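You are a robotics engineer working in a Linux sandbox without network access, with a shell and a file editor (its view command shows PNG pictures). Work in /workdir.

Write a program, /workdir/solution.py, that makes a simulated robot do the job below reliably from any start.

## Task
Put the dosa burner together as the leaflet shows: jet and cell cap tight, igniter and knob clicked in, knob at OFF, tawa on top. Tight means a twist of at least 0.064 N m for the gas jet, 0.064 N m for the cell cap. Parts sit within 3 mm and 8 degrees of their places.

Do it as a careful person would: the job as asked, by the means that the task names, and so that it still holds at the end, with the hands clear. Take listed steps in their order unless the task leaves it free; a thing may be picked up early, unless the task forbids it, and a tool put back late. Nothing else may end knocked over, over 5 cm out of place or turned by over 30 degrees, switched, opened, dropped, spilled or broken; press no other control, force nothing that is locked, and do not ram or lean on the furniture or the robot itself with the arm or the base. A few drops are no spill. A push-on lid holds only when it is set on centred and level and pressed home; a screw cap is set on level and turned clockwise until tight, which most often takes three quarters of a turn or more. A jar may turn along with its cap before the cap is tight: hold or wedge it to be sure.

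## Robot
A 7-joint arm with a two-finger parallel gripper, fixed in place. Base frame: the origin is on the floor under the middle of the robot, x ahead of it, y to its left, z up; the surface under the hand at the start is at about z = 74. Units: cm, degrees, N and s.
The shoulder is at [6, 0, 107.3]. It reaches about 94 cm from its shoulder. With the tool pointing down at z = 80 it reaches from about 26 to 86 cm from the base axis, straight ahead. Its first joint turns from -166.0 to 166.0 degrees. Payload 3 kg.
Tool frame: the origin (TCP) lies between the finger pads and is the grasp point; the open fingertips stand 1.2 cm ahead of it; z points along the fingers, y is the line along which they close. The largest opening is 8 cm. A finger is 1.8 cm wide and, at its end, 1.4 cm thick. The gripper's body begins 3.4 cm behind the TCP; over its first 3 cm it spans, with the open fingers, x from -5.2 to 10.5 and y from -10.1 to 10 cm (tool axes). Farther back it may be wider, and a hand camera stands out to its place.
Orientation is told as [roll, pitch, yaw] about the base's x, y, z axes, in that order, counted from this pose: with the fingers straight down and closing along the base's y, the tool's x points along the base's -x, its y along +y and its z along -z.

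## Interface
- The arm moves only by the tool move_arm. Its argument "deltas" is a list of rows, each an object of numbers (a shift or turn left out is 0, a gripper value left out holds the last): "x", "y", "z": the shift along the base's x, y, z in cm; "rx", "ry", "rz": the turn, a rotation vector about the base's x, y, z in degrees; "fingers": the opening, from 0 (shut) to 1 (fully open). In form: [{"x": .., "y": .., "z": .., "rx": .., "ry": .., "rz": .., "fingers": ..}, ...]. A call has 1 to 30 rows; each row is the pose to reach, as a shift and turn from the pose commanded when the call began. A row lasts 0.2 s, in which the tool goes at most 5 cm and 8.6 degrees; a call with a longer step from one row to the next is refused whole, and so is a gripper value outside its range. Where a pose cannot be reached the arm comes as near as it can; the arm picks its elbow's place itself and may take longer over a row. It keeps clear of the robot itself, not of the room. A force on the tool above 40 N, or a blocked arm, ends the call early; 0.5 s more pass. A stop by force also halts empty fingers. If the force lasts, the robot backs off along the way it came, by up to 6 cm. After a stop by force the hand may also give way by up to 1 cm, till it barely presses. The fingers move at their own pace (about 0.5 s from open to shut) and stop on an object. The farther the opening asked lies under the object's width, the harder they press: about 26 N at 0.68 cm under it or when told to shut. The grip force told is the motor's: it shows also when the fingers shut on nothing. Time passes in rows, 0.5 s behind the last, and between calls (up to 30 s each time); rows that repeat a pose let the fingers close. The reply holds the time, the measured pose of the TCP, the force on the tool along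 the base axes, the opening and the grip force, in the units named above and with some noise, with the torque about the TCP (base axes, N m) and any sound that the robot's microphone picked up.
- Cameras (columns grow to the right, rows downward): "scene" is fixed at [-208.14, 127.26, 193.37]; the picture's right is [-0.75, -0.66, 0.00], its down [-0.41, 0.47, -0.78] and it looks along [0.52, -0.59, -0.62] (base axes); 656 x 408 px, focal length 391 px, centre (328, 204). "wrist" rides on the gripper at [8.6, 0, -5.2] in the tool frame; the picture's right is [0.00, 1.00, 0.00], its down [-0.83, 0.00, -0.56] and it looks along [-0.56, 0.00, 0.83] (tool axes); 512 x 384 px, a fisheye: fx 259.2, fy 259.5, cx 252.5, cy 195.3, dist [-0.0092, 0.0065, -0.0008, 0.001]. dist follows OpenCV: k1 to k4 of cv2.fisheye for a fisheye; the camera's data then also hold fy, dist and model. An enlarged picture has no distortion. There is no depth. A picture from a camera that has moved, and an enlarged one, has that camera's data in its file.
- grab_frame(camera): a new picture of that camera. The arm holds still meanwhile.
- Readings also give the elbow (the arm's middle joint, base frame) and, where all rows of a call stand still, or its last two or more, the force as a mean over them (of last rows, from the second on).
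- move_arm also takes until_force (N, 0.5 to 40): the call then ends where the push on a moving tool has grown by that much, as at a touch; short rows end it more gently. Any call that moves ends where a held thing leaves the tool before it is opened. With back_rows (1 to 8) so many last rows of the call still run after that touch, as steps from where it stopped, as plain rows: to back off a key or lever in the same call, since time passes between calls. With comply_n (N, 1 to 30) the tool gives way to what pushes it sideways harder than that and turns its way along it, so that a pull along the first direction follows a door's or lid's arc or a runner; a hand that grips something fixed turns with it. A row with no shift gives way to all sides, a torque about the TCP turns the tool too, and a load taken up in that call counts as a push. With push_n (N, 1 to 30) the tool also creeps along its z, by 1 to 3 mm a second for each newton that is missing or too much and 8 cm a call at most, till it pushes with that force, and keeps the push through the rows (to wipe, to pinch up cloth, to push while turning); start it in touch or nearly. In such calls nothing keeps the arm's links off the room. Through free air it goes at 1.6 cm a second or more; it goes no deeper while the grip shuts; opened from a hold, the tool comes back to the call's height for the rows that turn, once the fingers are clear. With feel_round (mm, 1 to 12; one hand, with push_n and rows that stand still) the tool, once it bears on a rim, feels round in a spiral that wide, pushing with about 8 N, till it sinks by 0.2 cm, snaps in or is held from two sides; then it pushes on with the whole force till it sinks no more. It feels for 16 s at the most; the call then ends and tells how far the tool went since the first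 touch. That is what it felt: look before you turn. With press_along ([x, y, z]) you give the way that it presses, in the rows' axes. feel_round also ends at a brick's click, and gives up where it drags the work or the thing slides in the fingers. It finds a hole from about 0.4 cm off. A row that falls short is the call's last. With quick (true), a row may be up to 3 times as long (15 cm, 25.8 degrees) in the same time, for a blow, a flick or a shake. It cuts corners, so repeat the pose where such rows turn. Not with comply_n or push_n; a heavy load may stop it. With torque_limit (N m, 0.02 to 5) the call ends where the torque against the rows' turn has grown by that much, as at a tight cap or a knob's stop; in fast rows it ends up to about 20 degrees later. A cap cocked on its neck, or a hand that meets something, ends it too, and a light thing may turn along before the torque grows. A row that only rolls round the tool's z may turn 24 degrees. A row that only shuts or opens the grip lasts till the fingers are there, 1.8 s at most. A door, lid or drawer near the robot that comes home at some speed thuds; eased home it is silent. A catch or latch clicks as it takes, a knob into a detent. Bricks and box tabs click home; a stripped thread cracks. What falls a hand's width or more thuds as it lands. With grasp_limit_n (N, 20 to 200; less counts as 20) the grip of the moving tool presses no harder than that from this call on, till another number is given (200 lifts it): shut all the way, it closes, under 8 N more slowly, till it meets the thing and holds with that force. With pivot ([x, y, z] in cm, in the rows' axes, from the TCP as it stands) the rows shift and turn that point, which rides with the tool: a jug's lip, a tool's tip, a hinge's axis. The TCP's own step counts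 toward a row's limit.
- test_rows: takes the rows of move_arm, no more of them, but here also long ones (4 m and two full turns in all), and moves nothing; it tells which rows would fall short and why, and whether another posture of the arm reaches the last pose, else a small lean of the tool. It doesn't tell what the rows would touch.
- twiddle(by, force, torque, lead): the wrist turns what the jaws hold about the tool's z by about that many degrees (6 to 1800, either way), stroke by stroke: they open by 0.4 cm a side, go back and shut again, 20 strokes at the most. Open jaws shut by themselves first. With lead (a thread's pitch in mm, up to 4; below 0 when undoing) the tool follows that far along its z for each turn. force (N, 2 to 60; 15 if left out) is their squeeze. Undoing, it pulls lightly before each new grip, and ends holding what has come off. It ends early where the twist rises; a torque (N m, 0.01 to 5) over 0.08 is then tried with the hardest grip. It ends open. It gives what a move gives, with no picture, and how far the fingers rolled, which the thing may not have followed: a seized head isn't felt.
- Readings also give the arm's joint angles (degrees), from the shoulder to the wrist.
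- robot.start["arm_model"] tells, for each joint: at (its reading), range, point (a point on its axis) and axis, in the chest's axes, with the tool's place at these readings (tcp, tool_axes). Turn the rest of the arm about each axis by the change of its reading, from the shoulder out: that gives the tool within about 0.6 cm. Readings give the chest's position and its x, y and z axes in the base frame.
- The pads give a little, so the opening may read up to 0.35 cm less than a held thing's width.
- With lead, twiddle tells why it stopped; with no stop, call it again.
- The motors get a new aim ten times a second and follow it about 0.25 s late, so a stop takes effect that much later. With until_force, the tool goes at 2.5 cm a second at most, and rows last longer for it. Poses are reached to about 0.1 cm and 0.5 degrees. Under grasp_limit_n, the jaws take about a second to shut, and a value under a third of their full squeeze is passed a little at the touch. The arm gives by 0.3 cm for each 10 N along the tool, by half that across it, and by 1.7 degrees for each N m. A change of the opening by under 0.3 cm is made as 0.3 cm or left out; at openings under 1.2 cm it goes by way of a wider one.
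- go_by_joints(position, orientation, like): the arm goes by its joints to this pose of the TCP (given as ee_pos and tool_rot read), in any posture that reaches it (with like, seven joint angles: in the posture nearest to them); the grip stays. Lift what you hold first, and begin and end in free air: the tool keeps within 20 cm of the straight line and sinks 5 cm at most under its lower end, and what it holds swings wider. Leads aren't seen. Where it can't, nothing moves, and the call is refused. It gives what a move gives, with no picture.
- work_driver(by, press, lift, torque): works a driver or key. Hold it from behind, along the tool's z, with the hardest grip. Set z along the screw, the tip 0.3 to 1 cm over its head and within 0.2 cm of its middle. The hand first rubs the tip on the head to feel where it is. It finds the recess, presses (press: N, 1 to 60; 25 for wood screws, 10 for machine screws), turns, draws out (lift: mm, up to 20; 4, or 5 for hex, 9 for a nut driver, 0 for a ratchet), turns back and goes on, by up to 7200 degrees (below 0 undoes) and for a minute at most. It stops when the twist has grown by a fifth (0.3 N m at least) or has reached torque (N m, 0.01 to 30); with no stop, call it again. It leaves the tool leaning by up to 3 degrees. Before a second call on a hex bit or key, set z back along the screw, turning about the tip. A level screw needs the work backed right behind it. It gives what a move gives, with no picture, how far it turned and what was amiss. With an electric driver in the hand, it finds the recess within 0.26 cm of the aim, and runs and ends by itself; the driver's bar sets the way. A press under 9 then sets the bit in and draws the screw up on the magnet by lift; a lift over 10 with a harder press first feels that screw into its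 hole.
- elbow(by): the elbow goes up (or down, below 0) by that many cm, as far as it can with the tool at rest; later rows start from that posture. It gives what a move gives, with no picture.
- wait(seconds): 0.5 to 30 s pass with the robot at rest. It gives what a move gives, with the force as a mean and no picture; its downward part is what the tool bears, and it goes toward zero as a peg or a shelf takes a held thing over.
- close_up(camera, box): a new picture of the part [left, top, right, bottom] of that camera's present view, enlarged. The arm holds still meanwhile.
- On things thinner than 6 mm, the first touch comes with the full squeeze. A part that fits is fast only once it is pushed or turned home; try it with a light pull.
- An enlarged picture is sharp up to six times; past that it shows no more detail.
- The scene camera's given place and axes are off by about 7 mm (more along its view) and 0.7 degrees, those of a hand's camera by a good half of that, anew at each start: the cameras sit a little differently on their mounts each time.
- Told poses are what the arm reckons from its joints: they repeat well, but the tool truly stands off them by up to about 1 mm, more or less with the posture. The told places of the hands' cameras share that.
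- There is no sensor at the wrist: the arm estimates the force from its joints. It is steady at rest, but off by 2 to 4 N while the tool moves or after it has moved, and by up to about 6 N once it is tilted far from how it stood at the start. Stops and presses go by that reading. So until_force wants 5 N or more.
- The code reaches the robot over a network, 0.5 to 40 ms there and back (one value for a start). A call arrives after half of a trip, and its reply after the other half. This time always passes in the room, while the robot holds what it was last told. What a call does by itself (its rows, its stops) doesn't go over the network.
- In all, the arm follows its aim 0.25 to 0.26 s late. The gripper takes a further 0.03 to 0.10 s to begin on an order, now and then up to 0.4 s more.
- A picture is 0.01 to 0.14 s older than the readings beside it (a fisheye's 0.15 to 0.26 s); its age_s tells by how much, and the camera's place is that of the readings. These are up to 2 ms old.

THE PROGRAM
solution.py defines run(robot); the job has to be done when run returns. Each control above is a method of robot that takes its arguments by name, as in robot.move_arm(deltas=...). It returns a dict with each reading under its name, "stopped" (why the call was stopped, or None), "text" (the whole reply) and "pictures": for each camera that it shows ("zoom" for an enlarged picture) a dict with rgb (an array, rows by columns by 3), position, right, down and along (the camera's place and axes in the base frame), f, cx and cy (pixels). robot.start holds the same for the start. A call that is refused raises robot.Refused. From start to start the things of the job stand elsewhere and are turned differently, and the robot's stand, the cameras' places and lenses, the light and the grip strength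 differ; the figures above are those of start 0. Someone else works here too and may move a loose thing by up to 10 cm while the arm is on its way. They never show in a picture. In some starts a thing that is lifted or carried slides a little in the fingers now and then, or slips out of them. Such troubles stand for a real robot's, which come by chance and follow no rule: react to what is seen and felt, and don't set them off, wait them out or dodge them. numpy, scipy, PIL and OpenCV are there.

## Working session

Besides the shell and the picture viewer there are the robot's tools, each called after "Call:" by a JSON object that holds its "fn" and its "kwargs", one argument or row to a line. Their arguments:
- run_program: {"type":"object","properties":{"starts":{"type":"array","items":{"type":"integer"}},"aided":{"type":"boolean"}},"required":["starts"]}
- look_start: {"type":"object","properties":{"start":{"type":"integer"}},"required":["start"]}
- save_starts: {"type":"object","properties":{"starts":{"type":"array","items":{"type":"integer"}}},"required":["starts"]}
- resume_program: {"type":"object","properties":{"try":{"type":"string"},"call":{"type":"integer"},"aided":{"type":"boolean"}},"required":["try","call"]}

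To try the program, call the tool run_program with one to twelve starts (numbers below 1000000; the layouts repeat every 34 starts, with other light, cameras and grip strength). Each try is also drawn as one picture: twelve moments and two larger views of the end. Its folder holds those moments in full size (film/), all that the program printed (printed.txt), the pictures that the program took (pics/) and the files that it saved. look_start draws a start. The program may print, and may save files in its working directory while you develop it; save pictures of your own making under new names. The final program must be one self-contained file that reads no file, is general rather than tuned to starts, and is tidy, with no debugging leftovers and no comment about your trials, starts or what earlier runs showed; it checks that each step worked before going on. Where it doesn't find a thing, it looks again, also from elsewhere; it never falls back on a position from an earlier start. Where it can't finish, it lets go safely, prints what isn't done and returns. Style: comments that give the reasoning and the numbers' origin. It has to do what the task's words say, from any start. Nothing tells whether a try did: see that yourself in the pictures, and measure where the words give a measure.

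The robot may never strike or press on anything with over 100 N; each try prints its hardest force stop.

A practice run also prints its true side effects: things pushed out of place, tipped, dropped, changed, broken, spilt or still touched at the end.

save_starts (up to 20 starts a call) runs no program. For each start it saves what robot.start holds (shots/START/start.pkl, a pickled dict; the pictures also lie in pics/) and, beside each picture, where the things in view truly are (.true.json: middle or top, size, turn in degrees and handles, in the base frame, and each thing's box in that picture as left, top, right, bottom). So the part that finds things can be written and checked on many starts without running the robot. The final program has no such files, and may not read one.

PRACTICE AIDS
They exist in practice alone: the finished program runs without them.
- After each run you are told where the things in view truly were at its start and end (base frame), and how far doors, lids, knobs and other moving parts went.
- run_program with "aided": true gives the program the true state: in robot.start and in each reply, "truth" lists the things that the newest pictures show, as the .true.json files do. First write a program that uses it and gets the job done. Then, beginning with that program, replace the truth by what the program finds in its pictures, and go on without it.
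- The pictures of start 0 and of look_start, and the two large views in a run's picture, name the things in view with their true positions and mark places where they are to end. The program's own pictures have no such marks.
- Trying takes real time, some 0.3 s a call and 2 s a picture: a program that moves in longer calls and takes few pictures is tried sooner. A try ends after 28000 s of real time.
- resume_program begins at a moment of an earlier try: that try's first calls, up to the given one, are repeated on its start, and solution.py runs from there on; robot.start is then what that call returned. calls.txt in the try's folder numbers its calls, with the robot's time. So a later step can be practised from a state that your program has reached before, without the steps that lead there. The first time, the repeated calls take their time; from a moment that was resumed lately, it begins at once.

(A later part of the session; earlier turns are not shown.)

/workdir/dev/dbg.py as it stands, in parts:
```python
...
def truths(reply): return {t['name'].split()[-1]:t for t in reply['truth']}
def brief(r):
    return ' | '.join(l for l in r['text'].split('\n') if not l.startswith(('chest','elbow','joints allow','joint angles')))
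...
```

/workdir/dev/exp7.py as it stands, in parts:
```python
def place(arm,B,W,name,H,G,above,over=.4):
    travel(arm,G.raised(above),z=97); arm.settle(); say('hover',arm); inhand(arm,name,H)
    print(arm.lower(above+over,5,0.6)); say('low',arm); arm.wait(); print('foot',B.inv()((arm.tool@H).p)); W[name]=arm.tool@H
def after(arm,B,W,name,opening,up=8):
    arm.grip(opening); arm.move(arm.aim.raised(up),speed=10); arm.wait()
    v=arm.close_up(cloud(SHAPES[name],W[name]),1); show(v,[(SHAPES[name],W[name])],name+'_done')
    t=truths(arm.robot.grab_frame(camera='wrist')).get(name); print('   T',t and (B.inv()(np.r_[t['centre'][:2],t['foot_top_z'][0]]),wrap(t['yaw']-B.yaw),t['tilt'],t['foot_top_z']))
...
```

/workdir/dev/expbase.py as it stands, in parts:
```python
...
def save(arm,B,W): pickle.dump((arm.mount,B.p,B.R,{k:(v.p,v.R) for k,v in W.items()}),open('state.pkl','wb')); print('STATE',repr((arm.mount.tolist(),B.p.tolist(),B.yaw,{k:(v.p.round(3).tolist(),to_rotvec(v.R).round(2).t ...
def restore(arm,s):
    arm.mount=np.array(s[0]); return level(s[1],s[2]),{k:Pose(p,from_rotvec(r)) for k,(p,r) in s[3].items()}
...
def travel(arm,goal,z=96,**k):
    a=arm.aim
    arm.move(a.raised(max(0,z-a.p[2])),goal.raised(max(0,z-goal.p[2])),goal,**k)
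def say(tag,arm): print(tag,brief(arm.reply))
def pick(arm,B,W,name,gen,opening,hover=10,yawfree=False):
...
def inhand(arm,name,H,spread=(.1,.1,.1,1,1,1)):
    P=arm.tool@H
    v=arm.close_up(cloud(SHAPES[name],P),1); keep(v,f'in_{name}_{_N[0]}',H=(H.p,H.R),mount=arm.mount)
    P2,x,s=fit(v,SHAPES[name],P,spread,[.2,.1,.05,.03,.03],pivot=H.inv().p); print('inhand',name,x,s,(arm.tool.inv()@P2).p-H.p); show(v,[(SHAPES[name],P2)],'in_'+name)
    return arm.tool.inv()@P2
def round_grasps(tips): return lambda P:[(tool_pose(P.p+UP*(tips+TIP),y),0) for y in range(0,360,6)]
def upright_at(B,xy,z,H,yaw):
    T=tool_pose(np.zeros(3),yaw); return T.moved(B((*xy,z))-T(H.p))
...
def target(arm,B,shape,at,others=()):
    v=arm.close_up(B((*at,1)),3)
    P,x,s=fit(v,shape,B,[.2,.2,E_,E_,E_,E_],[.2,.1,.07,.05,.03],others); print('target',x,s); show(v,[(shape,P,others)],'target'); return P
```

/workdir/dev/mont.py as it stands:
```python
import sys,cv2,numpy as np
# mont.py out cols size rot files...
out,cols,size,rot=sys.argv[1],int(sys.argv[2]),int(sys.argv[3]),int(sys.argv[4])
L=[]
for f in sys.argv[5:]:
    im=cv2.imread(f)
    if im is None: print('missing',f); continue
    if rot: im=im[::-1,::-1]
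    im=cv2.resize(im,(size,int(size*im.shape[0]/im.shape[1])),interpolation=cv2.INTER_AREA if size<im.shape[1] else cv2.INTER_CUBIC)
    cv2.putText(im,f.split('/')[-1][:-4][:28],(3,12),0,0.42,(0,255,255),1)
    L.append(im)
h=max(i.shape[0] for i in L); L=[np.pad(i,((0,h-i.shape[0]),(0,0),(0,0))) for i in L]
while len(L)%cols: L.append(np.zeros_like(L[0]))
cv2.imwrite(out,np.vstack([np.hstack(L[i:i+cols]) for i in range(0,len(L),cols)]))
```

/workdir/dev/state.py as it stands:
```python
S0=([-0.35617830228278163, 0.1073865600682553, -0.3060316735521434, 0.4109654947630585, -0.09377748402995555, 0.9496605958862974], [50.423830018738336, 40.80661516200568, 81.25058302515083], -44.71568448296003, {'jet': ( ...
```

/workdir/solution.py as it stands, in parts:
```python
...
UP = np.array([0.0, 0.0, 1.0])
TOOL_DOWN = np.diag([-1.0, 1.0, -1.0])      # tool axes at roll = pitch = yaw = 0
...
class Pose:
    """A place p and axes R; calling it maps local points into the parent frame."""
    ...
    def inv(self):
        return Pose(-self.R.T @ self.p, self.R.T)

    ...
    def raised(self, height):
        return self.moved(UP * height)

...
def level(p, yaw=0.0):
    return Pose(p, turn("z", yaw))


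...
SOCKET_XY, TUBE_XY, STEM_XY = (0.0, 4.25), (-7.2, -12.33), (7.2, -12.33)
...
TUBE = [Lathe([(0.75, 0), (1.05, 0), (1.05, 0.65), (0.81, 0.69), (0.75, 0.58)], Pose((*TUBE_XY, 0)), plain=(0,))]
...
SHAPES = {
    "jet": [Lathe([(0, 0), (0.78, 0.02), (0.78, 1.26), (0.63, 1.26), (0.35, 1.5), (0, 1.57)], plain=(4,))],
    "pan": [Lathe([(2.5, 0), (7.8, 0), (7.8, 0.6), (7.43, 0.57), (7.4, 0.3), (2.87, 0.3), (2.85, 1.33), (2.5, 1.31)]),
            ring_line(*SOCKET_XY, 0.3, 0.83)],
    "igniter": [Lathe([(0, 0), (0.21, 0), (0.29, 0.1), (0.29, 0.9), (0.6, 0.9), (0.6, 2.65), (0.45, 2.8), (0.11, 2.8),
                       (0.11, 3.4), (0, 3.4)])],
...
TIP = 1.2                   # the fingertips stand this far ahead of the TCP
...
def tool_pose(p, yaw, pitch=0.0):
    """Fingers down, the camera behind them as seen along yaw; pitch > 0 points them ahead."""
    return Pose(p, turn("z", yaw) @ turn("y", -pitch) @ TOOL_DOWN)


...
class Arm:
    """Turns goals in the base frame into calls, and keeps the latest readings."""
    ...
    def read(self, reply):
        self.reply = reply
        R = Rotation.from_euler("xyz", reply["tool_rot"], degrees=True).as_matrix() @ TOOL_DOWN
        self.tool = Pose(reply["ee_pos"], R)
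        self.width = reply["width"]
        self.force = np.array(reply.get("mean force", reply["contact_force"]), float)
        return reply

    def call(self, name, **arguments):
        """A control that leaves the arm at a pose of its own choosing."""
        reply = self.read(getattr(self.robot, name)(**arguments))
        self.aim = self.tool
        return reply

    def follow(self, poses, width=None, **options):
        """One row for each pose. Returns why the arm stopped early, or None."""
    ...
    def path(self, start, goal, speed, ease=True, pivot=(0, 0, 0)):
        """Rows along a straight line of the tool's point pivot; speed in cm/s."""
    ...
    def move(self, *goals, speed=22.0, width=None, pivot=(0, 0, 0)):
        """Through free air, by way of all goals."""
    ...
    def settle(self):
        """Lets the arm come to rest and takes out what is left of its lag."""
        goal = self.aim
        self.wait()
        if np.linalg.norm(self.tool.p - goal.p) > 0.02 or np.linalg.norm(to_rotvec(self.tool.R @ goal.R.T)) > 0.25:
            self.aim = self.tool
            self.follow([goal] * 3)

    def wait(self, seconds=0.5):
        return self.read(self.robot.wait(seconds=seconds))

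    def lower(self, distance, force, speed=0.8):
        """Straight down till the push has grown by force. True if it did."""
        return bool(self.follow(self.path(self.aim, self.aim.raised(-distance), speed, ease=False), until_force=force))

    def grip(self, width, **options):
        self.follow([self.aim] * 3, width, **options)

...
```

View /workdir/dev/m.png

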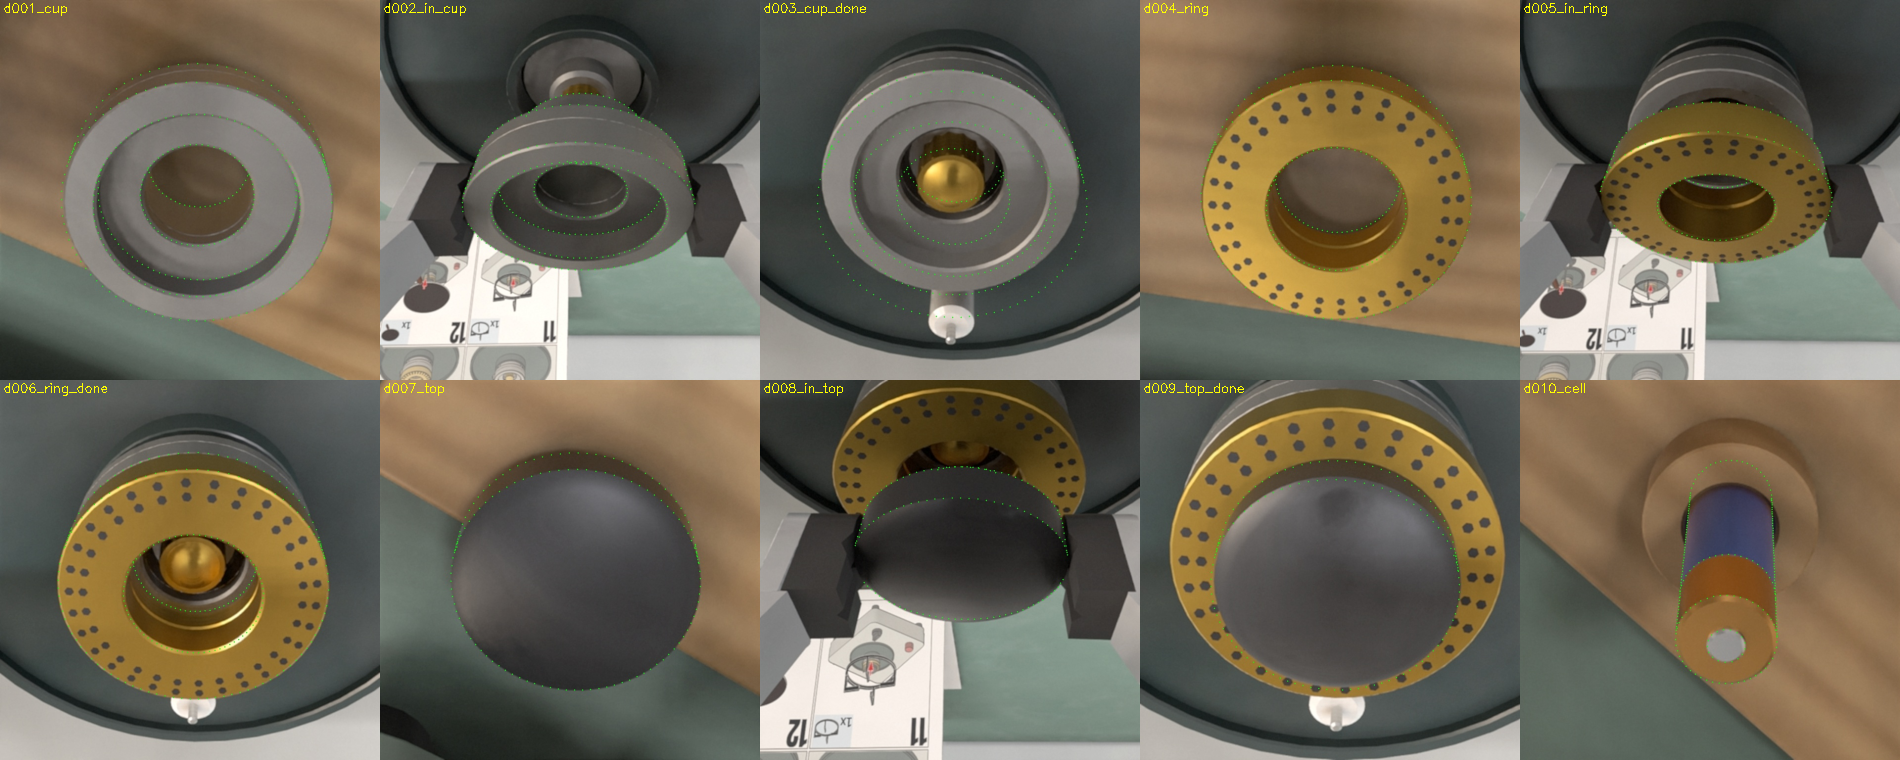

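View /workdir/runs/017_start0/film.png

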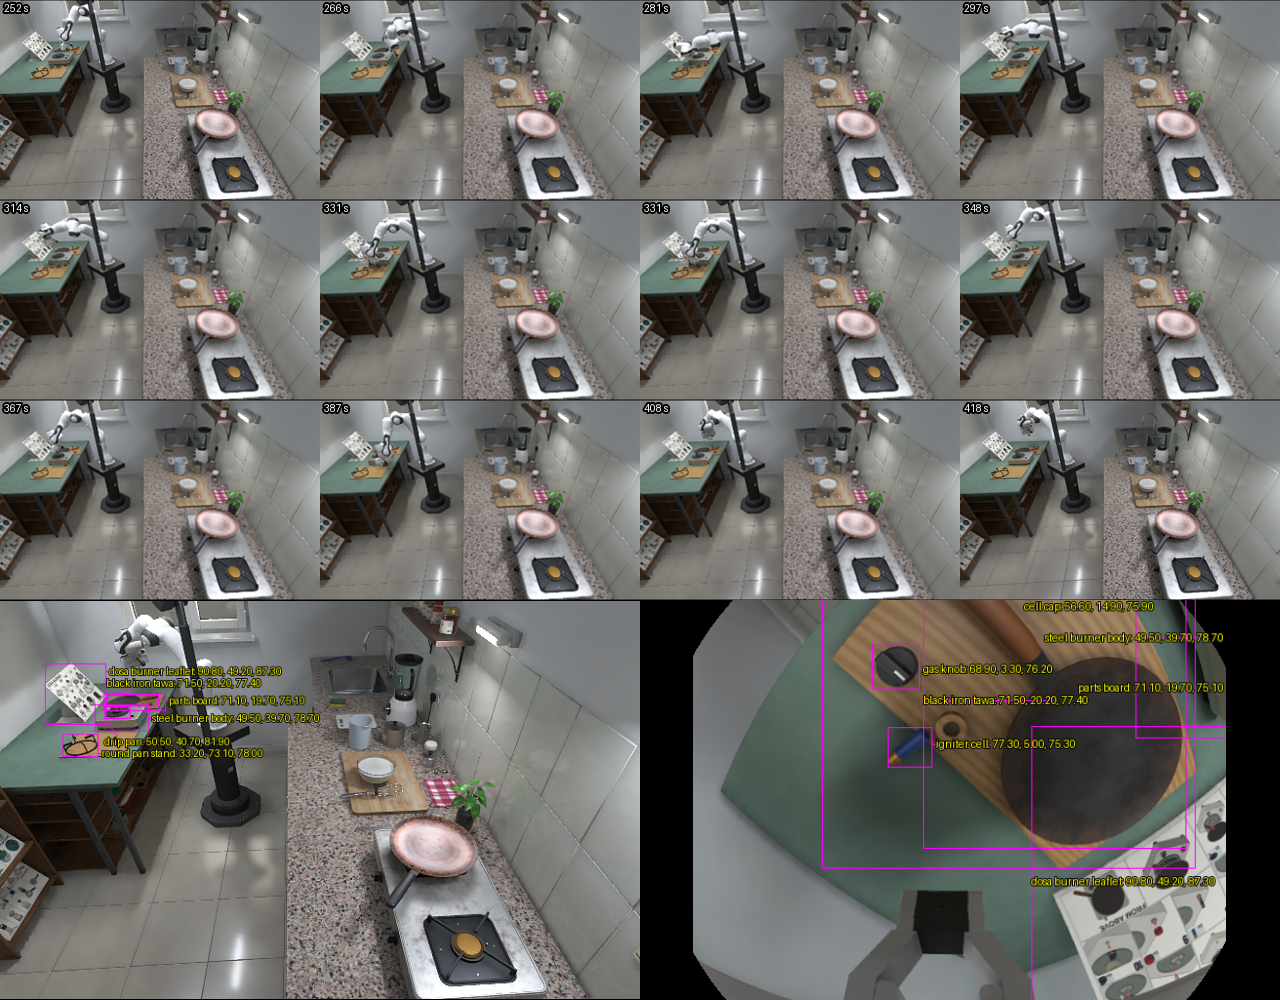

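```bash
cd /workdir && cat > dev/exp8.py <<'EOF'
def run(robot):
    arm=Arm(robot); B,W=restore(arm,S0); yaw=B.yaw+90
    for i in range(14):
        why=arm.follow(arm.path(arm.aim,arm.aim.raised(.5 if i<6 else 2),3)); 
        t=truths(robot.grab_frame(camera='wrist')).get('cell')
        print(why,arm.reply['time'],arm.tool.p,arm.force,arm.width,t and (t['centre'],t['tilt']))
        if why: break
EOF
cat dev/src/*.py dev/dbg.py dev/expbase.py dev/state.py dev/exp8.py > solution.py
```

```text
(no output)
```

Call:
{"fn": "resume_program", "kwargs": {
  "try": "017_start0",
  "call": 251,
  "aided": true
}}

```text
start 0: the program ran to its end; ended at 435 s after 29 calls; force stops 0; side effects: ds cell is still touched; picture: runs/018_start0/film.png
truly, at the start (base frame, cm): steel burner body middle [49.6, 39.7, 78.7], turned -45.0 degrees; drip pan middle [14.9, 59.9, 75.7], turned -131.0 degrees; burner cup middle [38.5, 57.0, 76.3], turned -46.0 degrees; flame ring middle [32.4, 51.0, 75.8], turned -46.0 degrees; burner top middle [29.7, 43.3, 75.7], turned 43.0 degrees; round pan stand middle [33.2, 73.1, 78.0], turned -46.0 degrees; igniter cell middle [74.2, 8.6, 77.5], turned -40.0 degrees; black iron tawa middle [71.5, 20.2, 77.4], turned -130.0 degrees; gas jet middle [29.1, 55.0, 75.7], turned -41.0 degrees; spark igniter middle [44.4, 67.2, 75.6], turned 65.0 degrees; gas knob middle [68.9, 3.3, 76.2], turned -40.0 degrees; cell cap middle [56.6, 14.9, 75.9], turned -40.0 degrees; parts board middle [71.1, 19.7, 75.1], turned -40.0 degrees
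truly, at the end (base frame, cm): steel burner body middle [49.5, 39.7, 78.7], turned -45.0 degrees; drip pan middle [50.5, 40.7, 81.9], turned -45.0 degrees; round pan stand middle [33.2, 73.1, 78.0], turned -46.0 degrees; igniter cell middle [74.3, 8.6, 96.6], turned -40.0 degrees; black iron tawa middle [71.5, 20.2, 77.4], turned -130.0 degrees; gas knob middle [68.9, 3.3, 76.2], turned -40.0 degrees; cell cap middle [56.6, 14.9, 75.9], turned -40.0 degrees; parts board middle [71.1, 19.7, 75.1], turned -40.0 degrees
None 417.4 [74.24  8.86 80.49] [ 0.6  1.2 -0.6] 1.29 ([74.2, 8.7, 78.0], 1)
None 418.4 [74.23  8.85 81.04] [ 0.   0.2 -0.8] 1.29 ([74.2, 8.7, 78.5], 1)
None 419.4 [74.22  8.83 81.53] [-0.2  0.7 -1.6] 1.29 ([74.2, 8.7, 79.0], 1)
None 420.3 [74.22  8.83 82.02] [-0.3  0.7 -1.1] 1.29 ([74.2, 8.6, 79.5], 1)
None 421.3 [74.23  8.79 82.57] [ 0.3  1.  -2. ] 1.29 ([74.2, 8.6, 80.1], 1)
None 422.3 [74.23  8.79 83.03] [ 0.8  0.5 -0.2] 1.29 ([74.2, 8.6, 80.5], 1)
None 423.9 [74.24  8.8  85.08] [-0.5  0.1 -1.9] 1.29 ([74.2, 8.6, 82.6], 1)
None 425.5 [74.22  8.83 87.08] [-0.6 -0.1 -0.8] 1.29 ([74.2, 8.7, 84.6], 1)
None 427.0 [74.26  8.81 89.06] [-1.   0.6 -0.9] 1.29 ([74.2, 8.6, 86.6], 1)
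None 428.6 [74.23  8.77 91.11] [ 0.2  0.3 -0.4] 1.29 ([74.2, 8.6, 88.6], 1)
None 430.2 [74.29  8.78 93.07] [-0.6  1.6 -1.6] 1.29 ([74.3, 8.6, 90.5], 1)
None 431.8 [74.29  8.79 95.04] [ 0.2  0.2 -1.5] 1.29 ([74.3, 8.6, 92.5], 1)
None 433.4 [74.29  8.77 97.08] [-0.4  1.1 -0.8] 1.29 ([74.3, 8.6, 94.5], 1)
None 435.0 [74.29  8.8  99.08] [-0.6  2.1 -0.2] 1.29 ([74.3, 8.6, 96.6], 1)
```

```bash
cd /workdir && cat > dev/exp8.py <<'EOF'
def run(robot):
    arm=Arm(robot); B,W=restore(arm,S0); yaw=B.yaw+90
    a=arm.aim; P=arm.path(a,a.raised(97-a.p[2]),22); print([round(p.p[2]-a.p[2],1) for p in P])
    why=arm.follow(P); print(arm.reply['text'])
    for i in range(2):
        t=truths(robot.grab_frame(camera='wrist')).get('cell')
        print(why,arm.reply['time'],arm.tool.p,arm.force,arm.width,t and (t['centre'],t['tilt'])); arm.wait()
EOF
cat dev/src/*.py dev/dbg.py dev/expbase.py dev/state.py dev/exp8.py > solution.py
```

```text
(no output)
```

Call:
{"fn": "resume_program", "kwargs": {
  "try": "017_start0",
  "call": 251,
  "aided": true
}}

```text
start 0: the program ran to its end; ended at 420 s after 6 calls; force stops 0; side effects: ds cell is still touched; picture: runs/019_start0/film.png
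truly, at the start (base frame, cm): steel burner body middle [49.6, 39.7, 78.7], turned -45.0 degrees; drip pan middle [14.9, 59.9, 75.7], turned -131.0 degrees; burner cup middle [38.5, 57.0, 76.3], turned -46.0 degrees; flame ring middle [32.4, 51.0, 75.8], turned -46.0 degrees; burner top middle [29.7, 43.3, 75.7], turned 43.0 degrees; round pan stand middle [33.2, 73.1, 78.0], turned -46.0 degrees; igniter cell middle [74.2, 8.6, 77.5], turned -40.0 degrees; black iron tawa middle [71.5, 20.2, 77.4], turned -130.0 degrees; gas jet middle [29.1, 55.0, 75.7], turned -41.0 degrees; spark igniter middle [44.4, 67.2, 75.6], turned 65.0 degrees; gas knob middle [68.9, 3.3, 76.2], turned -40.0 degrees; cell cap middle [56.6, 14.9, 75.9], turned -40.0 degrees; parts board middle [71.1, 19.7, 75.1], turned -40.0 degrees
truly, at the end (base frame, cm): steel burner body middle [49.5, 39.7, 78.7], turned -45.0 degrees; drip pan middle [50.5, 40.7, 81.9], turned -45.0 degrees; round pan stand middle [33.2, 73.1, 78.0], turned -46.0 degrees; igniter cell middle [74.2, 8.6, 94.5], turned -40.0 degrees; black iron tawa middle [71.5, 20.2, 77.4], turned -130.0 degrees; gas knob middle [68.9, 3.3, 76.2], turned -40.0 degrees; cell cap middle [56.6, 14.9, 75.9], turned -40.0 degrees; parts board middle [71.1, 19.7, 75.1], turned -40.0 degrees
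[np.float64(2.1), np.float64(6.4), np.float64(10.6), np.float64(14.8), np.float64(17.0)]
time: 418.0
ee_pos: [74.24, 8.79, 96.94]
tool_rot: [-0.2, 0.1, 6.1]
contact_force: [1.7, 0.4, -0.2]
moment: [-0.13, 0.07, 0.09]
width: 1.29
finger_force: 26.1
joint angles: [29.6, 32.9, -27.3, 90.9, 16.5, 60.4, -8.2]
elbow: [28.1, 8.21, 129.82]
joints allow a turn about the tool's z of: [140.0, -220.0]
chest position: [0.0, -0.0, 107.31]
chest axes: [[1.0, 0.0, 0.0], [0.0, 1.0, 0.0], [0.0, 0.0, 1.0]]
None 418.0 [74.24  8.79 96.94] [ 1.7  0.4 -0.2] 1.29 ([74.2, 8.6, 94.4], 1)
None 419.1 [74.25  8.79 96.99] [ 0.72  0.06 -0.13] 1.29 ([74.2, 8.6, 94.5], 1)
```

```bash
cd /workdir && python3 - <<'EOF'
s=open('dev/exp7.py').read()
i=s.index('def run'); head=s[:i]
open('dev/exp9.py','w').write(head+'''
def run(robot):
    arm=Arm(robot); B,W=restore(arm,S0); yaw=B.yaw+90
    B=level(B.p+[-.059,.024,0],B.yaw+.14)
    W.update(igniter=level(B((*SOCKET_XY,.05))),cup=B.raised(.56),ring=B.raised(2.45),top=B.raised(3.55))
    H=Pose((0,0,4.59),TOOL_DOWN)
    G=upright_at(B,TUBE_XY,-2.5,H,yaw)
    travel(arm,G.raised(4.5),z=97); arm.settle(); H=inhand(arm,'cell',H,(.2,.05,.1,1,2,1))
    B=target(arm,B,TUBE,TUBE_XY,[(SHAPES['cell'],arm.tool@H)])
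    G=level(B((*TUBE_XY,-2.5)),(arm.tool@H).yaw)@H.inv(); arm.move(G.raised(3.6),speed=3); arm.settle()
    print(arm.lower(3.6,5,0.8)); say('low',arm); arm.wait(); print('foot',B.inv()((arm.tool@H).p)); W['cell']=arm.tool@H
    after(arm,B,W,'cell',2.4)
    arm.grip(0); G=tool_pose(B((*TUBE_XY,TIP)),yaw); arm.move(G.raised(3)); print(arm.lower(2.2,5,.6)); say('low',arm); arm.wait(); print('celltop',B.inv()(arm.tool((0,0,TIP))))
    arm.follow([arm.aim]*10,push_n=15); say('push',arm); print('celltop',B.inv()(arm.tool((0,0,TIP))))
    arm.move(arm.aim.raised(8)); W['cell']=level(B((*TUBE_XY,-3.8))); after(arm,B,W,'cell',4,1)
    save(arm,B,W)
    H=pick(arm,B,W,'cap',round_grasps(.4),4)
    place(arm,B,W,'cap',H,upright_at(B,TUBE_XY,.2,H,yaw),1.4)
    for i in range(4):
        arm.call('twiddle',by=360,force=15,torque=0.08,lead=2.0); say('tw',arm); print('foot',B.inv()((arm.tool@H).p))
        if arm.reply['stopped']: break
    arm.call('twiddle',by=30,force=15,torque=0.1,lead=2.0); say('tw',arm); W['cap']=arm.tool@H
    after(arm,B,W,'cap',4); arm.call('elbow',by=30)
    save(arm,B,W)
    H=pick(arm,B,W,'knob',lambda P:[(tool_pose(P.p+UP*(1.05+TIP),P.yaw+90),0)],2.6,10,True)
    place(arm,B,W,'knob',H,level(B((*STEM_XY,.1)),B.yaw)@H.inv(),1.4)
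    arm.follow([arm.aim]*10,push_n=28); say('push',arm); print('foot',B.inv()((arm.tool@H).p))
    arm.follow([arm.aim]*5,push_n=1); W['knob']=arm.tool@H
    after(arm,B,W,'knob',2.6)
    save(arm,B,W)
''')
EOF
cat dev/src/*.py dev/dbg.py dev/expbase.py dev/state.py dev/exp9.py > solution.py; tail -3 runs/019_start0/calls.txt
```

```text
255 419.1 s wait
256 419.1 s grab_frame
257 420.1 s wait
```

Call:
{"fn": "resume_program", "kwargs": {
  "try": "019_start0",
  "call": 257,
  "aided": true
}}

```text
start 0: the program ran to its end; ended at 620 s after 76 calls; force stops 0; side effects: none; picture: runs/020_start0/film.png
truly, at the start (base frame, cm): steel burner body middle [49.6, 39.7, 78.7], turned -45.0 degrees; drip pan middle [14.9, 59.9, 75.7], turned -131.0 degrees; burner cup middle [38.5, 57.0, 76.3], turned -46.0 degrees; flame ring middle [32.4, 51.0, 75.8], turned -46.0 degrees; burner top middle [29.7, 43.3, 75.7], turned 43.0 degrees; round pan stand middle [33.2, 73.1, 78.0], turned -46.0 degrees; igniter cell middle [74.2, 8.6, 77.5], turned -40.0 degrees; black iron tawa middle [71.5, 20.2, 77.4], turned -130.0 degrees; gas jet middle [29.1, 55.0, 75.7], turned -41.0 degrees; spark igniter middle [44.4, 67.2, 75.6], turned 65.0 degrees; gas knob middle [68.9, 3.3, 76.2], turned -40.0 degrees; cell cap middle [56.6, 14.9, 75.9], turned -40.0 degrees; parts board middle [71.1, 19.7, 75.1], turned -40.0 degrees
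truly, at the end (base frame, cm): steel burner body middle [49.5, 39.6, 78.7], turned -45.0 degrees; drip pan middle [50.5, 40.7, 81.9], turned -45.0 degrees; burner cup middle [50.4, 40.7, 83.1], turned 18.0 degrees; flame ring middle [50.4, 40.7, 84.6], turned 34.0 degrees; burner top middle [50.4, 40.8, 85.5], turned 101.0 degrees; round pan stand middle [33.2, 73.1, 78.0], turned -46.0 degrees; black iron tawa middle [71.5, 20.2, 77.4], turned -130.0 degrees; gas knob middle [46.9, 26.8, 82.8], turned -45.0 degrees; cell cap middle [36.7, 36.9, 82.1], turned 16.0 degrees; parts board middle [71.1, 19.7, 75.1], turned -40.0 degrees; parts board middle [30.1, 63.1, 75.1], turned -46.0 degrees
: ([68.9, 3.3, 75.0], [0.0, 0.0, -40.0]), 'stand': ([33.2, 73.1, 75.0], [0.0, 0.0, -46.0]), 'tawa': ([75.742, 25.256, 75.0], [-0.0, -0.0, -130.0])})
knob room 1.7148951811888367 yaw (array([ 0., -0.,  0.]), 50.00000000000001)
knob fit [0.011 0.216 0.    0.    0.    0.632] 0.64
at time: 599.0 | ee_pos: [68.92, 3.57, 77.34] | tool_rot: [0.1, 0.1, 50.6] | contact_force: [-0.1, 1.3, 2.1] | mean force: [-0.37, 1.25, 1.84] | moment: [-0.17, -0.25, 0.21] | width: 2.62 | finger_force: 0.0
grip time: 600.3 | ee_pos: [68.86, 3.55, 77.33] | tool_rot: [0.1, 0.1, 50.6] | contact_force: [0.0, 2.1, 1.7] | mean force: [0.02, 2.23, 1.8] | moment: [-0.18, -0.23, 0.2] | width: 1.15 | finger_force: 26.0
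hover time: 608.1 | ee_pos: [46.86, 27.04, 85.07] | tool_rot: [0.0, 0.0, 45.3] | contact_force: [1.0, 0.0, -0.2] | mean force: [0.92, 0.04, -0.21] | moment: [-0.18, 0.13, 0.22] | width: 1.15 | finger_force: 25.8
inhand knob [-0.036 -0.008  0.028 -0.169  0.25   0.246] 0.7 [ 0.043  0.023 -0.028]
True
low time: 610.1 | ee_pos: [46.89, 27.05, 84.51] | tool_rot: [0.0, 0.0, 45.3] | contact_force: [0.7, 0.6, -0.7] | moment: [-0.25, -0.09, 0.32] | width: 1.15 | finger_force: 26.2 | stopped in row 7: the force on the tool changed by as much as was asked; the commanded pose now lies on the row's line, as far along as the tool got
foot [  7.193 -12.31    0.919]
push time: 613.7 | ee_pos: [46.99, 27.02, 84.38] | tool_rot: [-0.2, -0.1, 45.2] | contact_force: [-3.3, -5.3, 26.0] | mean force: [-3.72, -5.56, 24.8] | moment: [-0.5, 0.1, 0.31] | width: 1.15 | finger_force: 25.8
foot [  7.3   -12.264   0.789]
   T (array([  7.351, -12.444,   0.249]), -0.42431551799961653, 0, [81.5, 84.0])
STATE ([-0.35617830228278163, 0.1073865600682553, -0.3060316735521434, 0.4109654947630585, -0.09377748402995555, 0.9496605958862974], [50.39733547928915, 40.82345312087751, 81.25058257037935], -44.57568448200037, {'jet': ([50.424, 40.807, 82.811], [0.0, 0.0, -44.72]), 'pan': ([50.424, 40.807, 81.251], [0.0, 0.0, -44.72]), 'igniter': ([53.348, 43.858, 81.301], [0.0, 0.0, 0.0]), 'cup': ([50.365, 40.831, 81.811], [0.0, 0.0, -44.58]), 'ring': ([50.365, 40.831, 83.701], [0.0, 0.0, -44.58]), 'top': ([50.365, 40.831, 84.801], [0.0, 0.0, -44.58]), 'cell': ([36.615, 37.094, 77.451], [0.0, 0.0, 0.0]), 'cap': ([36.678, 37.047, 81.16], [-1.07, -0.39, -101.6]), 'knob': ([46.954, 26.964, 82.05], [0.02, -0.23, -44.77]), 'stand': ([33.2, 73.1, 75.0], [0.0, 0.0, -46.0]), 'tawa': ([75.742, 25.256, 75.0], [-0.0, -0.0, -130.0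])})
```

```bash
cd /workdir && grep -v STATE runs/020_start0/printed.txt | cut -c1-330 | head -27 | sed 's/contact_force[^|]*|//'; python3 dev/mont.py dev/m.png 5 380 0 runs/020_start0/d*.jpg; tail -22 runs/020_start0/calls.txt | tr '\n' ';'
```

```text
inhand cell [ 0.053  0.021 -0.069  0.557 -1.296  0.003] 0.54 [-0.157 -0.066  0.067]
target [ 0.033 -0.007 -0.     0.    -0.     0.   ] 0.68
False
low time: 435.7 | ee_pos: [36.61, 37.08, 83.49] | tool_rot: [0.7, 1.1, 45.2] |  moment: [-0.1, -0.11, 0.27] | width: 1.29 | finger_force: 26.0
foot [ -7.185 -12.275  -2.42 ]
   T (array([ -7.144, -12.266,  -3.651]), 34.57568448200038, 0, [77.6, 82.6])
True
low time: 446.6 | ee_pos: [36.63, 37.05, 83.89] | tool_rot: [0.1, 0.0, 45.2] |  moment: [-0.16, -0.07, 0.35] | width: 0.0 | finger_force: 20.3 | stopped in row 15: the force on the tool changed by as much as was asked; the commanded pose now lies on the row's line, as far along as the tool got
celltop [ -7.16  -12.351   1.439]
push time: 450.2 | ee_pos: [36.64, 37.05, 83.87] | tool_rot: [0.1, -0.2, 45.2] |  mean force: [-3.26, -3.13, 14.7] | moment: [-0.2, -0.05, 0.35] | width: 0.0 | finger_force: 20.3
celltop [ -7.153 -12.339   1.419]
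   T (array([ -7.144, -12.266,  -3.651]), 34.57568448200038, 0, [77.6, 82.6])
cap room 1.656830810008126 yaw (array([ 0., -0.,  0.]), -6.0)
cap fit [ 0.065  0.111 -0.     0.    -0.    -0.   ] 0.71
at time: 464.3 | ee_pos: [56.68, 14.98, 76.33] | tool_rot: [0.1, 0.1, -5.9] |  mean force: [0.02, 0.56, -0.12] | moment: [-0.04, -0.05, 0.17] | width: 3.99 | finger_force: 0.1
grip time: 465.6 | ee_pos: [56.68, 14.98, 76.33] | tool_rot: [0.1, 0.1, -5.9] |  mean force: [0.12, 0.5, -0.14] | moment: [-0.03, -0.05, 0.16] | width: 2.73 | finger_force: 26.4
hover time: 473.2 | ee_pos: [36.66, 37.1, 84.19] | tool_rot: [0.1, 0.0, 45.3] |  mean force: [0.37, 0.16, -0.76] | moment: [-0.17, -0.07, 0.13] | width: 2.73 | finger_force: 25.9
inhand cap [ 0.014  0.053 -0.018  0.587 -0.577  0.004] 0.73 [-0.067  0.027  0.018]
True
low time: 476.2 | ee_pos: [36.59, 37.04, 83.0] | tool_rot: [0.2, 0.0, 45.3] |  moment: [-0.23, 0.0, 0.27] | width: 2.73 | finger_force: 25.9 | stopped in row 12: the force on the tool changed by as much as was asked; the commanded pose now lies on the row's line, as far along as the tool got
foot [ -7.211 -12.401   0.419]
tw time: 507.5 | ee_pos: [36.72, 37.09, 82.8] | tool_rot: [-0.5, 0.1, 45.3] |  mean force: [-0.75, 1.06, 0.06] | moment: [-0.24, -0.13, 0.09] | width: 4.27 | finger_force: 0.1 | fingers rolled: 360.0 | strokes: 4
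foot [ -7.138 -12.276   0.219]
tw time: 539.5 | ee_pos: [36.69, 37.06, 82.63] | tool_rot: [-0.6, 0.0, 45.1] |  mean force: [0.46, 0.77, -0.61] | moment: [-0.12, -0.03, 0.21] | width: 4.3 | finger_force: 0.1 | fingers rolled: 360.0 | strokes: 4
foot [ -7.136 -12.316   0.049]
tw time: 569.1 | ee_pos: [36.65, 37.04, 82.49] | tool_rot: [-0.7, -0.4, -45.5] |  mean force: [-0.73, -0.22, 0.41] | moment: [0.04, -0.18, 0.08] | width: 4.34 | finger_force: 0.0 | fingers rolled: 288.0 | strokes: 4 | stopped: the twist at the wrist rose to the torque asked for
foot [ -7.143 -12.333  -0.091]
312 592.8 s move_arm;313 593.8 s wait;314 593.8 s close_up;315 595.5 s move_arm;316 596.8 s move_arm;317 597.8 s wait;318 599.0 s move_arm;319 600.3 s move_arm;320 601.4 s wait;321 605.9 s move_arm;322 606.9 s wait;323 608.1 s move_arm;324 608.1 s close_up;325 610.1 s move_arm;326 611.1 s wait;327 613.7 s move_arm;328 615.2 s move_arm;329 617.0 s move_arm;330 618.5 s move_arm;331 619.5 s wait;332 619.6 s close_up;333 619.7 s grab_frame;
```

View /workdir/dev/m.png

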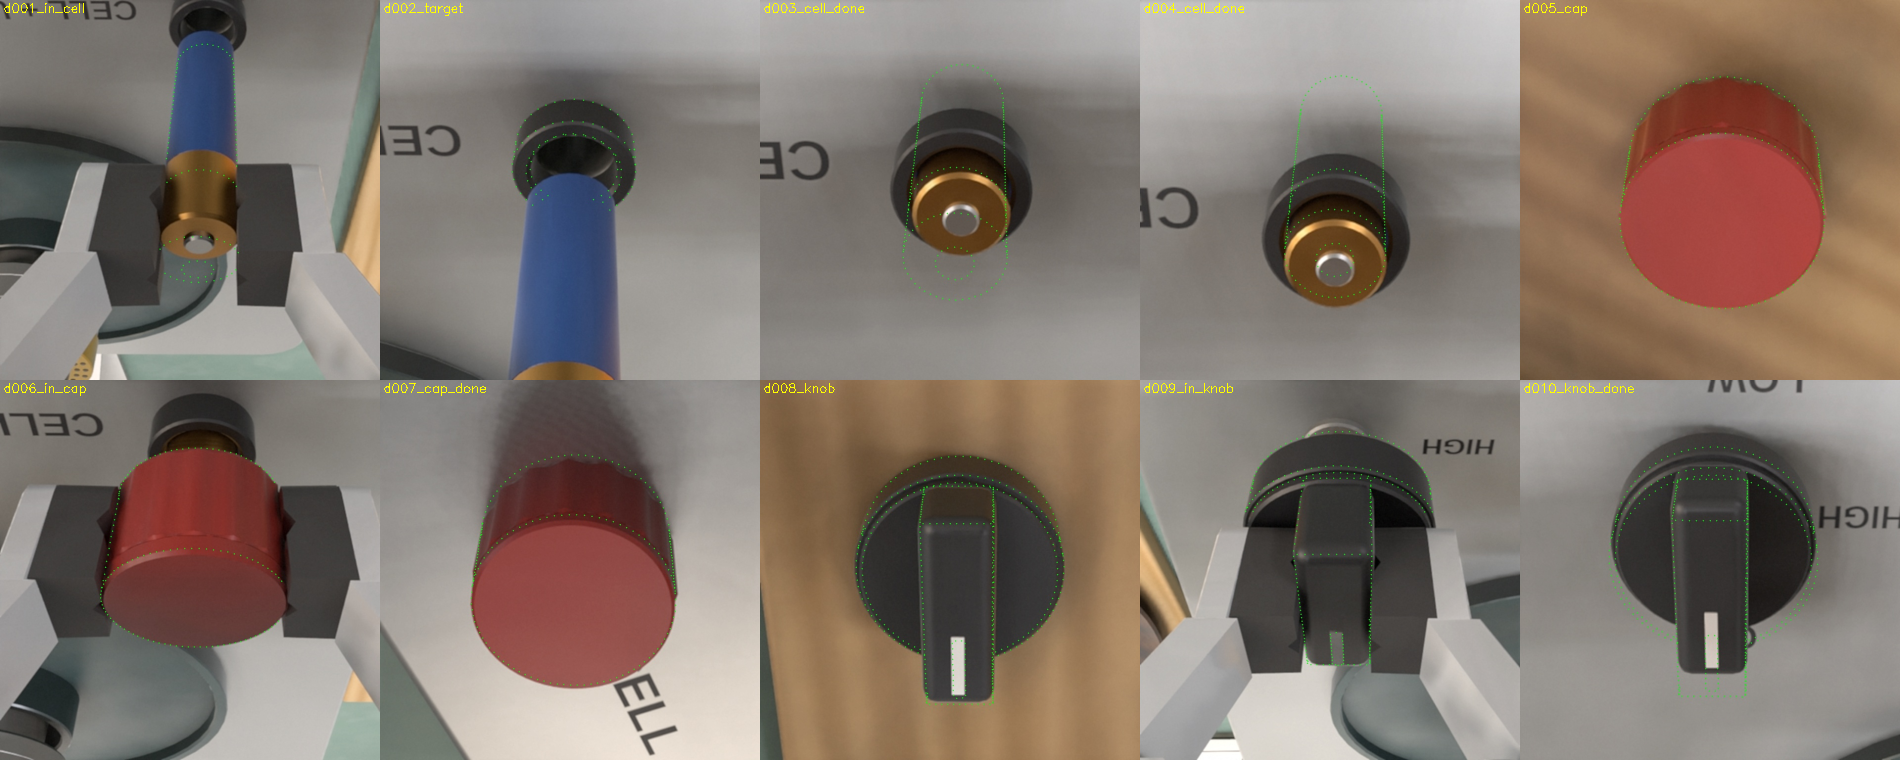

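```bash
cd /workdir && cat >> dev/dbg.py <<'EOF'
class Logged:
    def __init__(s,r): s.r=r; s.start=r.start; s.Refused=r.Refused; s.f=open('log.txt','w'); s.n=0
    def __getattr__(s,name):
        def f(**k):
            r=getattr(s.r,name)(**k); s.n+=1
            d=k.get('deltas'); a={a:b for a,b in k.items() if a!='deltas'}
            last=d and {a:round(b,2) for a,b in d[-1].items() if abs(b)>.004 or a=='fingers'}
            print(s.n,name,len(d) if d else '',last or '',a or '','=>',brief(r) if name not in('grab_frame','close_up') else '',r.get('joint angles',''),file=s.f,flush=True)
            return r
        return f
EOF
cat > dev/exp8.py <<'EOF'
def run(robot):
    print(brief(robot.start))
    robot=Logged(robot)
    arm=Arm(robot); B,W=restore(arm,S0); yaw=B.yaw+90
    H=pick(arm,B,W,'cell',round_grasps(3.4),2.6)
    for i in range(3):
        why=arm.follow(arm.path(arm.aim,arm.aim.raised(.5),3)); arm.wait()
        t=truths(robot.grab_frame(camera='wrist')).get('cell')
        print(why,arm.reply['time'],arm.tool.p,arm.force,arm.width,t and (t['centre'],t['tilt']))
EOF
cat dev/src/*.py dev/dbg.py dev/expbase.py dev/state.py dev/exp8.py > solution.py
```

```text
(no output)
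```

Call:
{"fn": "resume_program", "kwargs": {
  "try": "017_start0",
  "call": 240,
  "aided": true
}}

```text
start 0: the program ran to its end; ended at 423 s after 19 calls; force stops 0; side effects: ds cell is still touched; picture: runs/021_start0/film.png
truly, at the start (base frame, cm): steel burner body middle [49.6, 39.7, 78.7], turned -45.0 degrees; drip pan middle [14.9, 59.9, 75.7], turned -131.0 degrees; burner cup middle [38.5, 57.0, 76.3], turned -46.0 degrees; flame ring middle [32.4, 51.0, 75.8], turned -46.0 degrees; burner top middle [29.7, 43.3, 75.7], turned 43.0 degrees; round pan stand middle [33.2, 73.1, 78.0], turned -46.0 degrees; igniter cell middle [74.2, 8.6, 77.5], turned -40.0 degrees; black iron tawa middle [71.5, 20.2, 77.4], turned -130.0 degrees; gas jet middle [29.1, 55.0, 75.7], turned -41.0 degrees; spark igniter middle [44.4, 67.2, 75.6], turned 65.0 degrees; gas knob middle [68.9, 3.3, 76.2], turned -40.0 degrees; cell cap middle [56.6, 14.9, 75.9], turned -40.0 degrees; parts board middle [71.1, 19.7, 75.1], turned -40.0 degrees
truly, at the end (base frame, cm): steel burner body middle [49.5, 39.7, 78.7], turned -45.0 degrees; drip pan middle [50.5, 40.7, 81.9], turned -45.0 degrees; round pan stand middle [33.2, 73.1, 78.0], turned -46.0 degrees; igniter cell middle [74.2, 8.7, 78.9], turned -40.0 degrees; black iron tawa middle [71.5, 20.2, 77.4], turned -130.0 degrees; gas knob middle [68.9, 3.3, 76.2], turned -40.0 degrees; parts board middle [71.1, 19.7, 75.1], turned -40.0 degrees; dosa burner leaflet middle [90.8, 49.2, 87.3], turned -42.0 degrees
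time: 404.4 | ee_pos: [50.31, 40.87, 94.64] | tool_rot: [0.0, 0.1, 45.6] | contact_force: [-0.3, -0.1, 0.7] | mean force: [-0.29, -0.1, 0.71] | moment: [-0.02, -0.16, 0.14] | width: 5.6 | finger_force: 0.0
cell room 3.0 yaw (array([ 0., -0.,  0.]), 6.0)
cell fit [ 0.047  0.215 -0.     0.    -0.     0.   ] 0.71
at time: 414.5 | ee_pos: [74.26, 8.82, 79.63] | tool_rot: [0.1, -0.3, 6.0] | contact_force: [0.3, 1.0, -0.8] | mean force: [0.09, 1.0, -0.39] | moment: [-0.24, -0.03, 0.13] | width: 2.62 | finger_force: 0.1
grip time: 415.8 | ee_pos: [74.26, 8.82, 79.62] | tool_rot: [0.2, -0.2, 6.0] | contact_force: [0.3, 1.0, -0.8] | mean force: [0.33, 1.04, -0.77] | moment: [-0.24, -0.03, 0.13] | width: 1.33 | finger_force: 26.4
None 418.8 [74.27  8.83 80.08] [ 0.04  0.12 -0.09] 1.33 ([74.2, 8.7, 78.0], 1)
None 420.9 [74.26  8.83 80.59] [-0.32  1.72 -1.39] 1.33 ([74.2, 8.7, 78.5], 1)
None 422.9 [74.26  8.84 81.06] [ 0.81  0.28 -1.26] 1.33 ([74.2, 8.7, 78.9], 1)
```

```bash
cd /workdir && cat runs/021_start0/log.txt | sed 's/contact_force[^|]*|//; s/moment[^|]*|//' | cut -c1-330
```

```text
1 grab_frame   {'camera': 'wrist'} =>  
2 move_arm 16 {'x': 23.89, 'y': -32.27, 'z': -5.04, 'rx': 0.04, 'ry': -0.09, 'rz': -39.6, 'fingers': 0.33}  => time: 408.3 | ee_pos: [74.25, 8.63, 89.66] | tool_rot: [-0.1, 0.1, 6.0] |   width: 2.62 | finger_force: 0.0 [28.7, 38.6, -25.8, 93.1, 19.7, 53.0, -10.1]
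3 wait   {'seconds': 0.5} => time: 409.3 | ee_pos: [74.22, 8.66, 89.62] | tool_rot: [-0.1, 0.1, 6.0] |  mean force: [-0.28, 0.81, 0.33] |  width: 2.62 | finger_force: 0.1 [28.8, 38.6, -25.8, 93.2, 19.7, 52.9, -10.1]
4 close_up   {'camera': 'wrist', 'box': [204, 121, 284, 201]} =>  
5 move_arm 5 {'x': 0.05, 'y': 0.21, 'z': -8.5}  => time: 411.0 | ee_pos: [74.24, 8.81, 81.14] | tool_rot: [-0.1, 0.2, 6.0] |   width: 2.62 | finger_force: 0.0 [26.2, 46.7, -22.0, 92.3, 22.3, 45.6, -11.4]
6 move_arm 4 {'z': -1.5}  => time: 412.3 | ee_pos: [74.26, 8.81, 79.59] | tool_rot: [-0.1, 0.2, 6.0] |   width: 2.62 | finger_force: 0.0 [25.7, 48.4, -21.4, 91.8, 22.7, 44.4, -11.5]
7 wait   {'seconds': 0.5} => time: 413.4 | ee_pos: [74.26, 8.82, 79.62] | tool_rot: [-0.1, 0.2, 6.0] |  mean force: [-0.8, 0.93, 0.91] |  width: 2.62 | finger_force: 0.0 [25.7, 48.3, -21.4, 91.8, 22.7, 44.4, -11.6]
8 move_arm 3 {'x': -0.01, 'y': -0.01, 'z': -0.02, 'rx': 0.12, 'ry': -0.19}  => time: 414.5 | ee_pos: [74.26, 8.82, 79.63] | tool_rot: [0.1, -0.3, 6.0] |  mean force: [0.09, 1.0, -0.39] |  width: 2.62 | finger_force: 0.1 [25.6, 48.1, -21.2, 92.2, 23.1, 43.7, -11.9]
9 move_arm 3 {'fingers': 0.0}  => time: 415.8 | ee_pos: [74.26, 8.82, 79.62] | tool_rot: [0.2, -0.2, 6.0] |  mean force: [0.33, 1.04, -0.77] |  width: 1.33 | finger_force: 26.4 [25.6, 48.1, -21.2, 92.2, 23.1, 43.7, -11.9]
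10 wait   {'seconds': 0.5} => time: 416.9 | ee_pos: [74.26, 8.81, 79.62] | tool_rot: [0.1, -0.2, 6.0] |  mean force: [0.32, 0.99, -0.78] |  width: 1.33 | finger_force: 26.2 [25.6, 48.1, -21.2, 92.2, 23.1, 43.7, -11.9]
11 move_arm 2 {'z': 0.5}  => time: 417.8 | ee_pos: [74.27, 8.84, 80.11] | tool_rot: [0.2, -0.3, 6.0] |   width: 1.33 | finger_force: 25.7 [25.7, 47.6, -21.3, 92.4, 22.9, 44.1, -11.8]
12 wait   {'seconds': 0.5} => time: 418.8 | ee_pos: [74.27, 8.83, 80.08] | tool_rot: [0.1, -0.2, 6.0] |  mean force: [0.04, 0.12, -0.09] |  width: 1.33 | finger_force: 25.4 [25.7, 47.6, -21.3, 92.4, 22.9, 44.1, -11.8]
13 grab_frame   {'camera': 'wrist'} =>  
14 move_arm 2 {'z': 0.5}  => time: 419.8 | ee_pos: [74.26, 8.83, 80.58] | tool_rot: [0.1, -0.3, 6.0] |   width: 1.33 | finger_force: 26.2 [25.8, 47.1, -21.4, 92.6, 22.7, 44.4, -11.7]
15 wait   {'seconds': 0.5} => time: 420.9 | ee_pos: [74.26, 8.83, 80.59] | tool_rot: [0.1, -0.3, 6.0] |  mean force: [-0.32, 1.72, -1.39] |  width: 1.33 | finger_force: 26.1 [25.8, 47.1, -21.4, 92.6, 22.7, 44.4, -11.7]
16 grab_frame   {'camera': 'wrist'} =>  
17 move_arm 2 {'z': 0.5}  => time: 421.8 | ee_pos: [74.25, 8.85, 81.06] | tool_rot: [0.1, -0.3, 6.0] |   width: 1.33 | finger_force: 26.4 [25.9, 46.5, -21.6, 92.7, 22.4, 44.8, -11.6]
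18 wait   {'seconds': 0.5} => time: 422.9 | ee_pos: [74.26, 8.84, 81.06] | tool_rot: [0.1, -0.3, 6.0] |  mean force: [0.81, 0.28, -1.26] |  width: 1.33 | finger_force: 25.8 [25.9, 46.5, -21.6, 92.7, 22.4, 44.8, -11.6]
19 grab_frame   {'camera': 'wrist'} =>  
```

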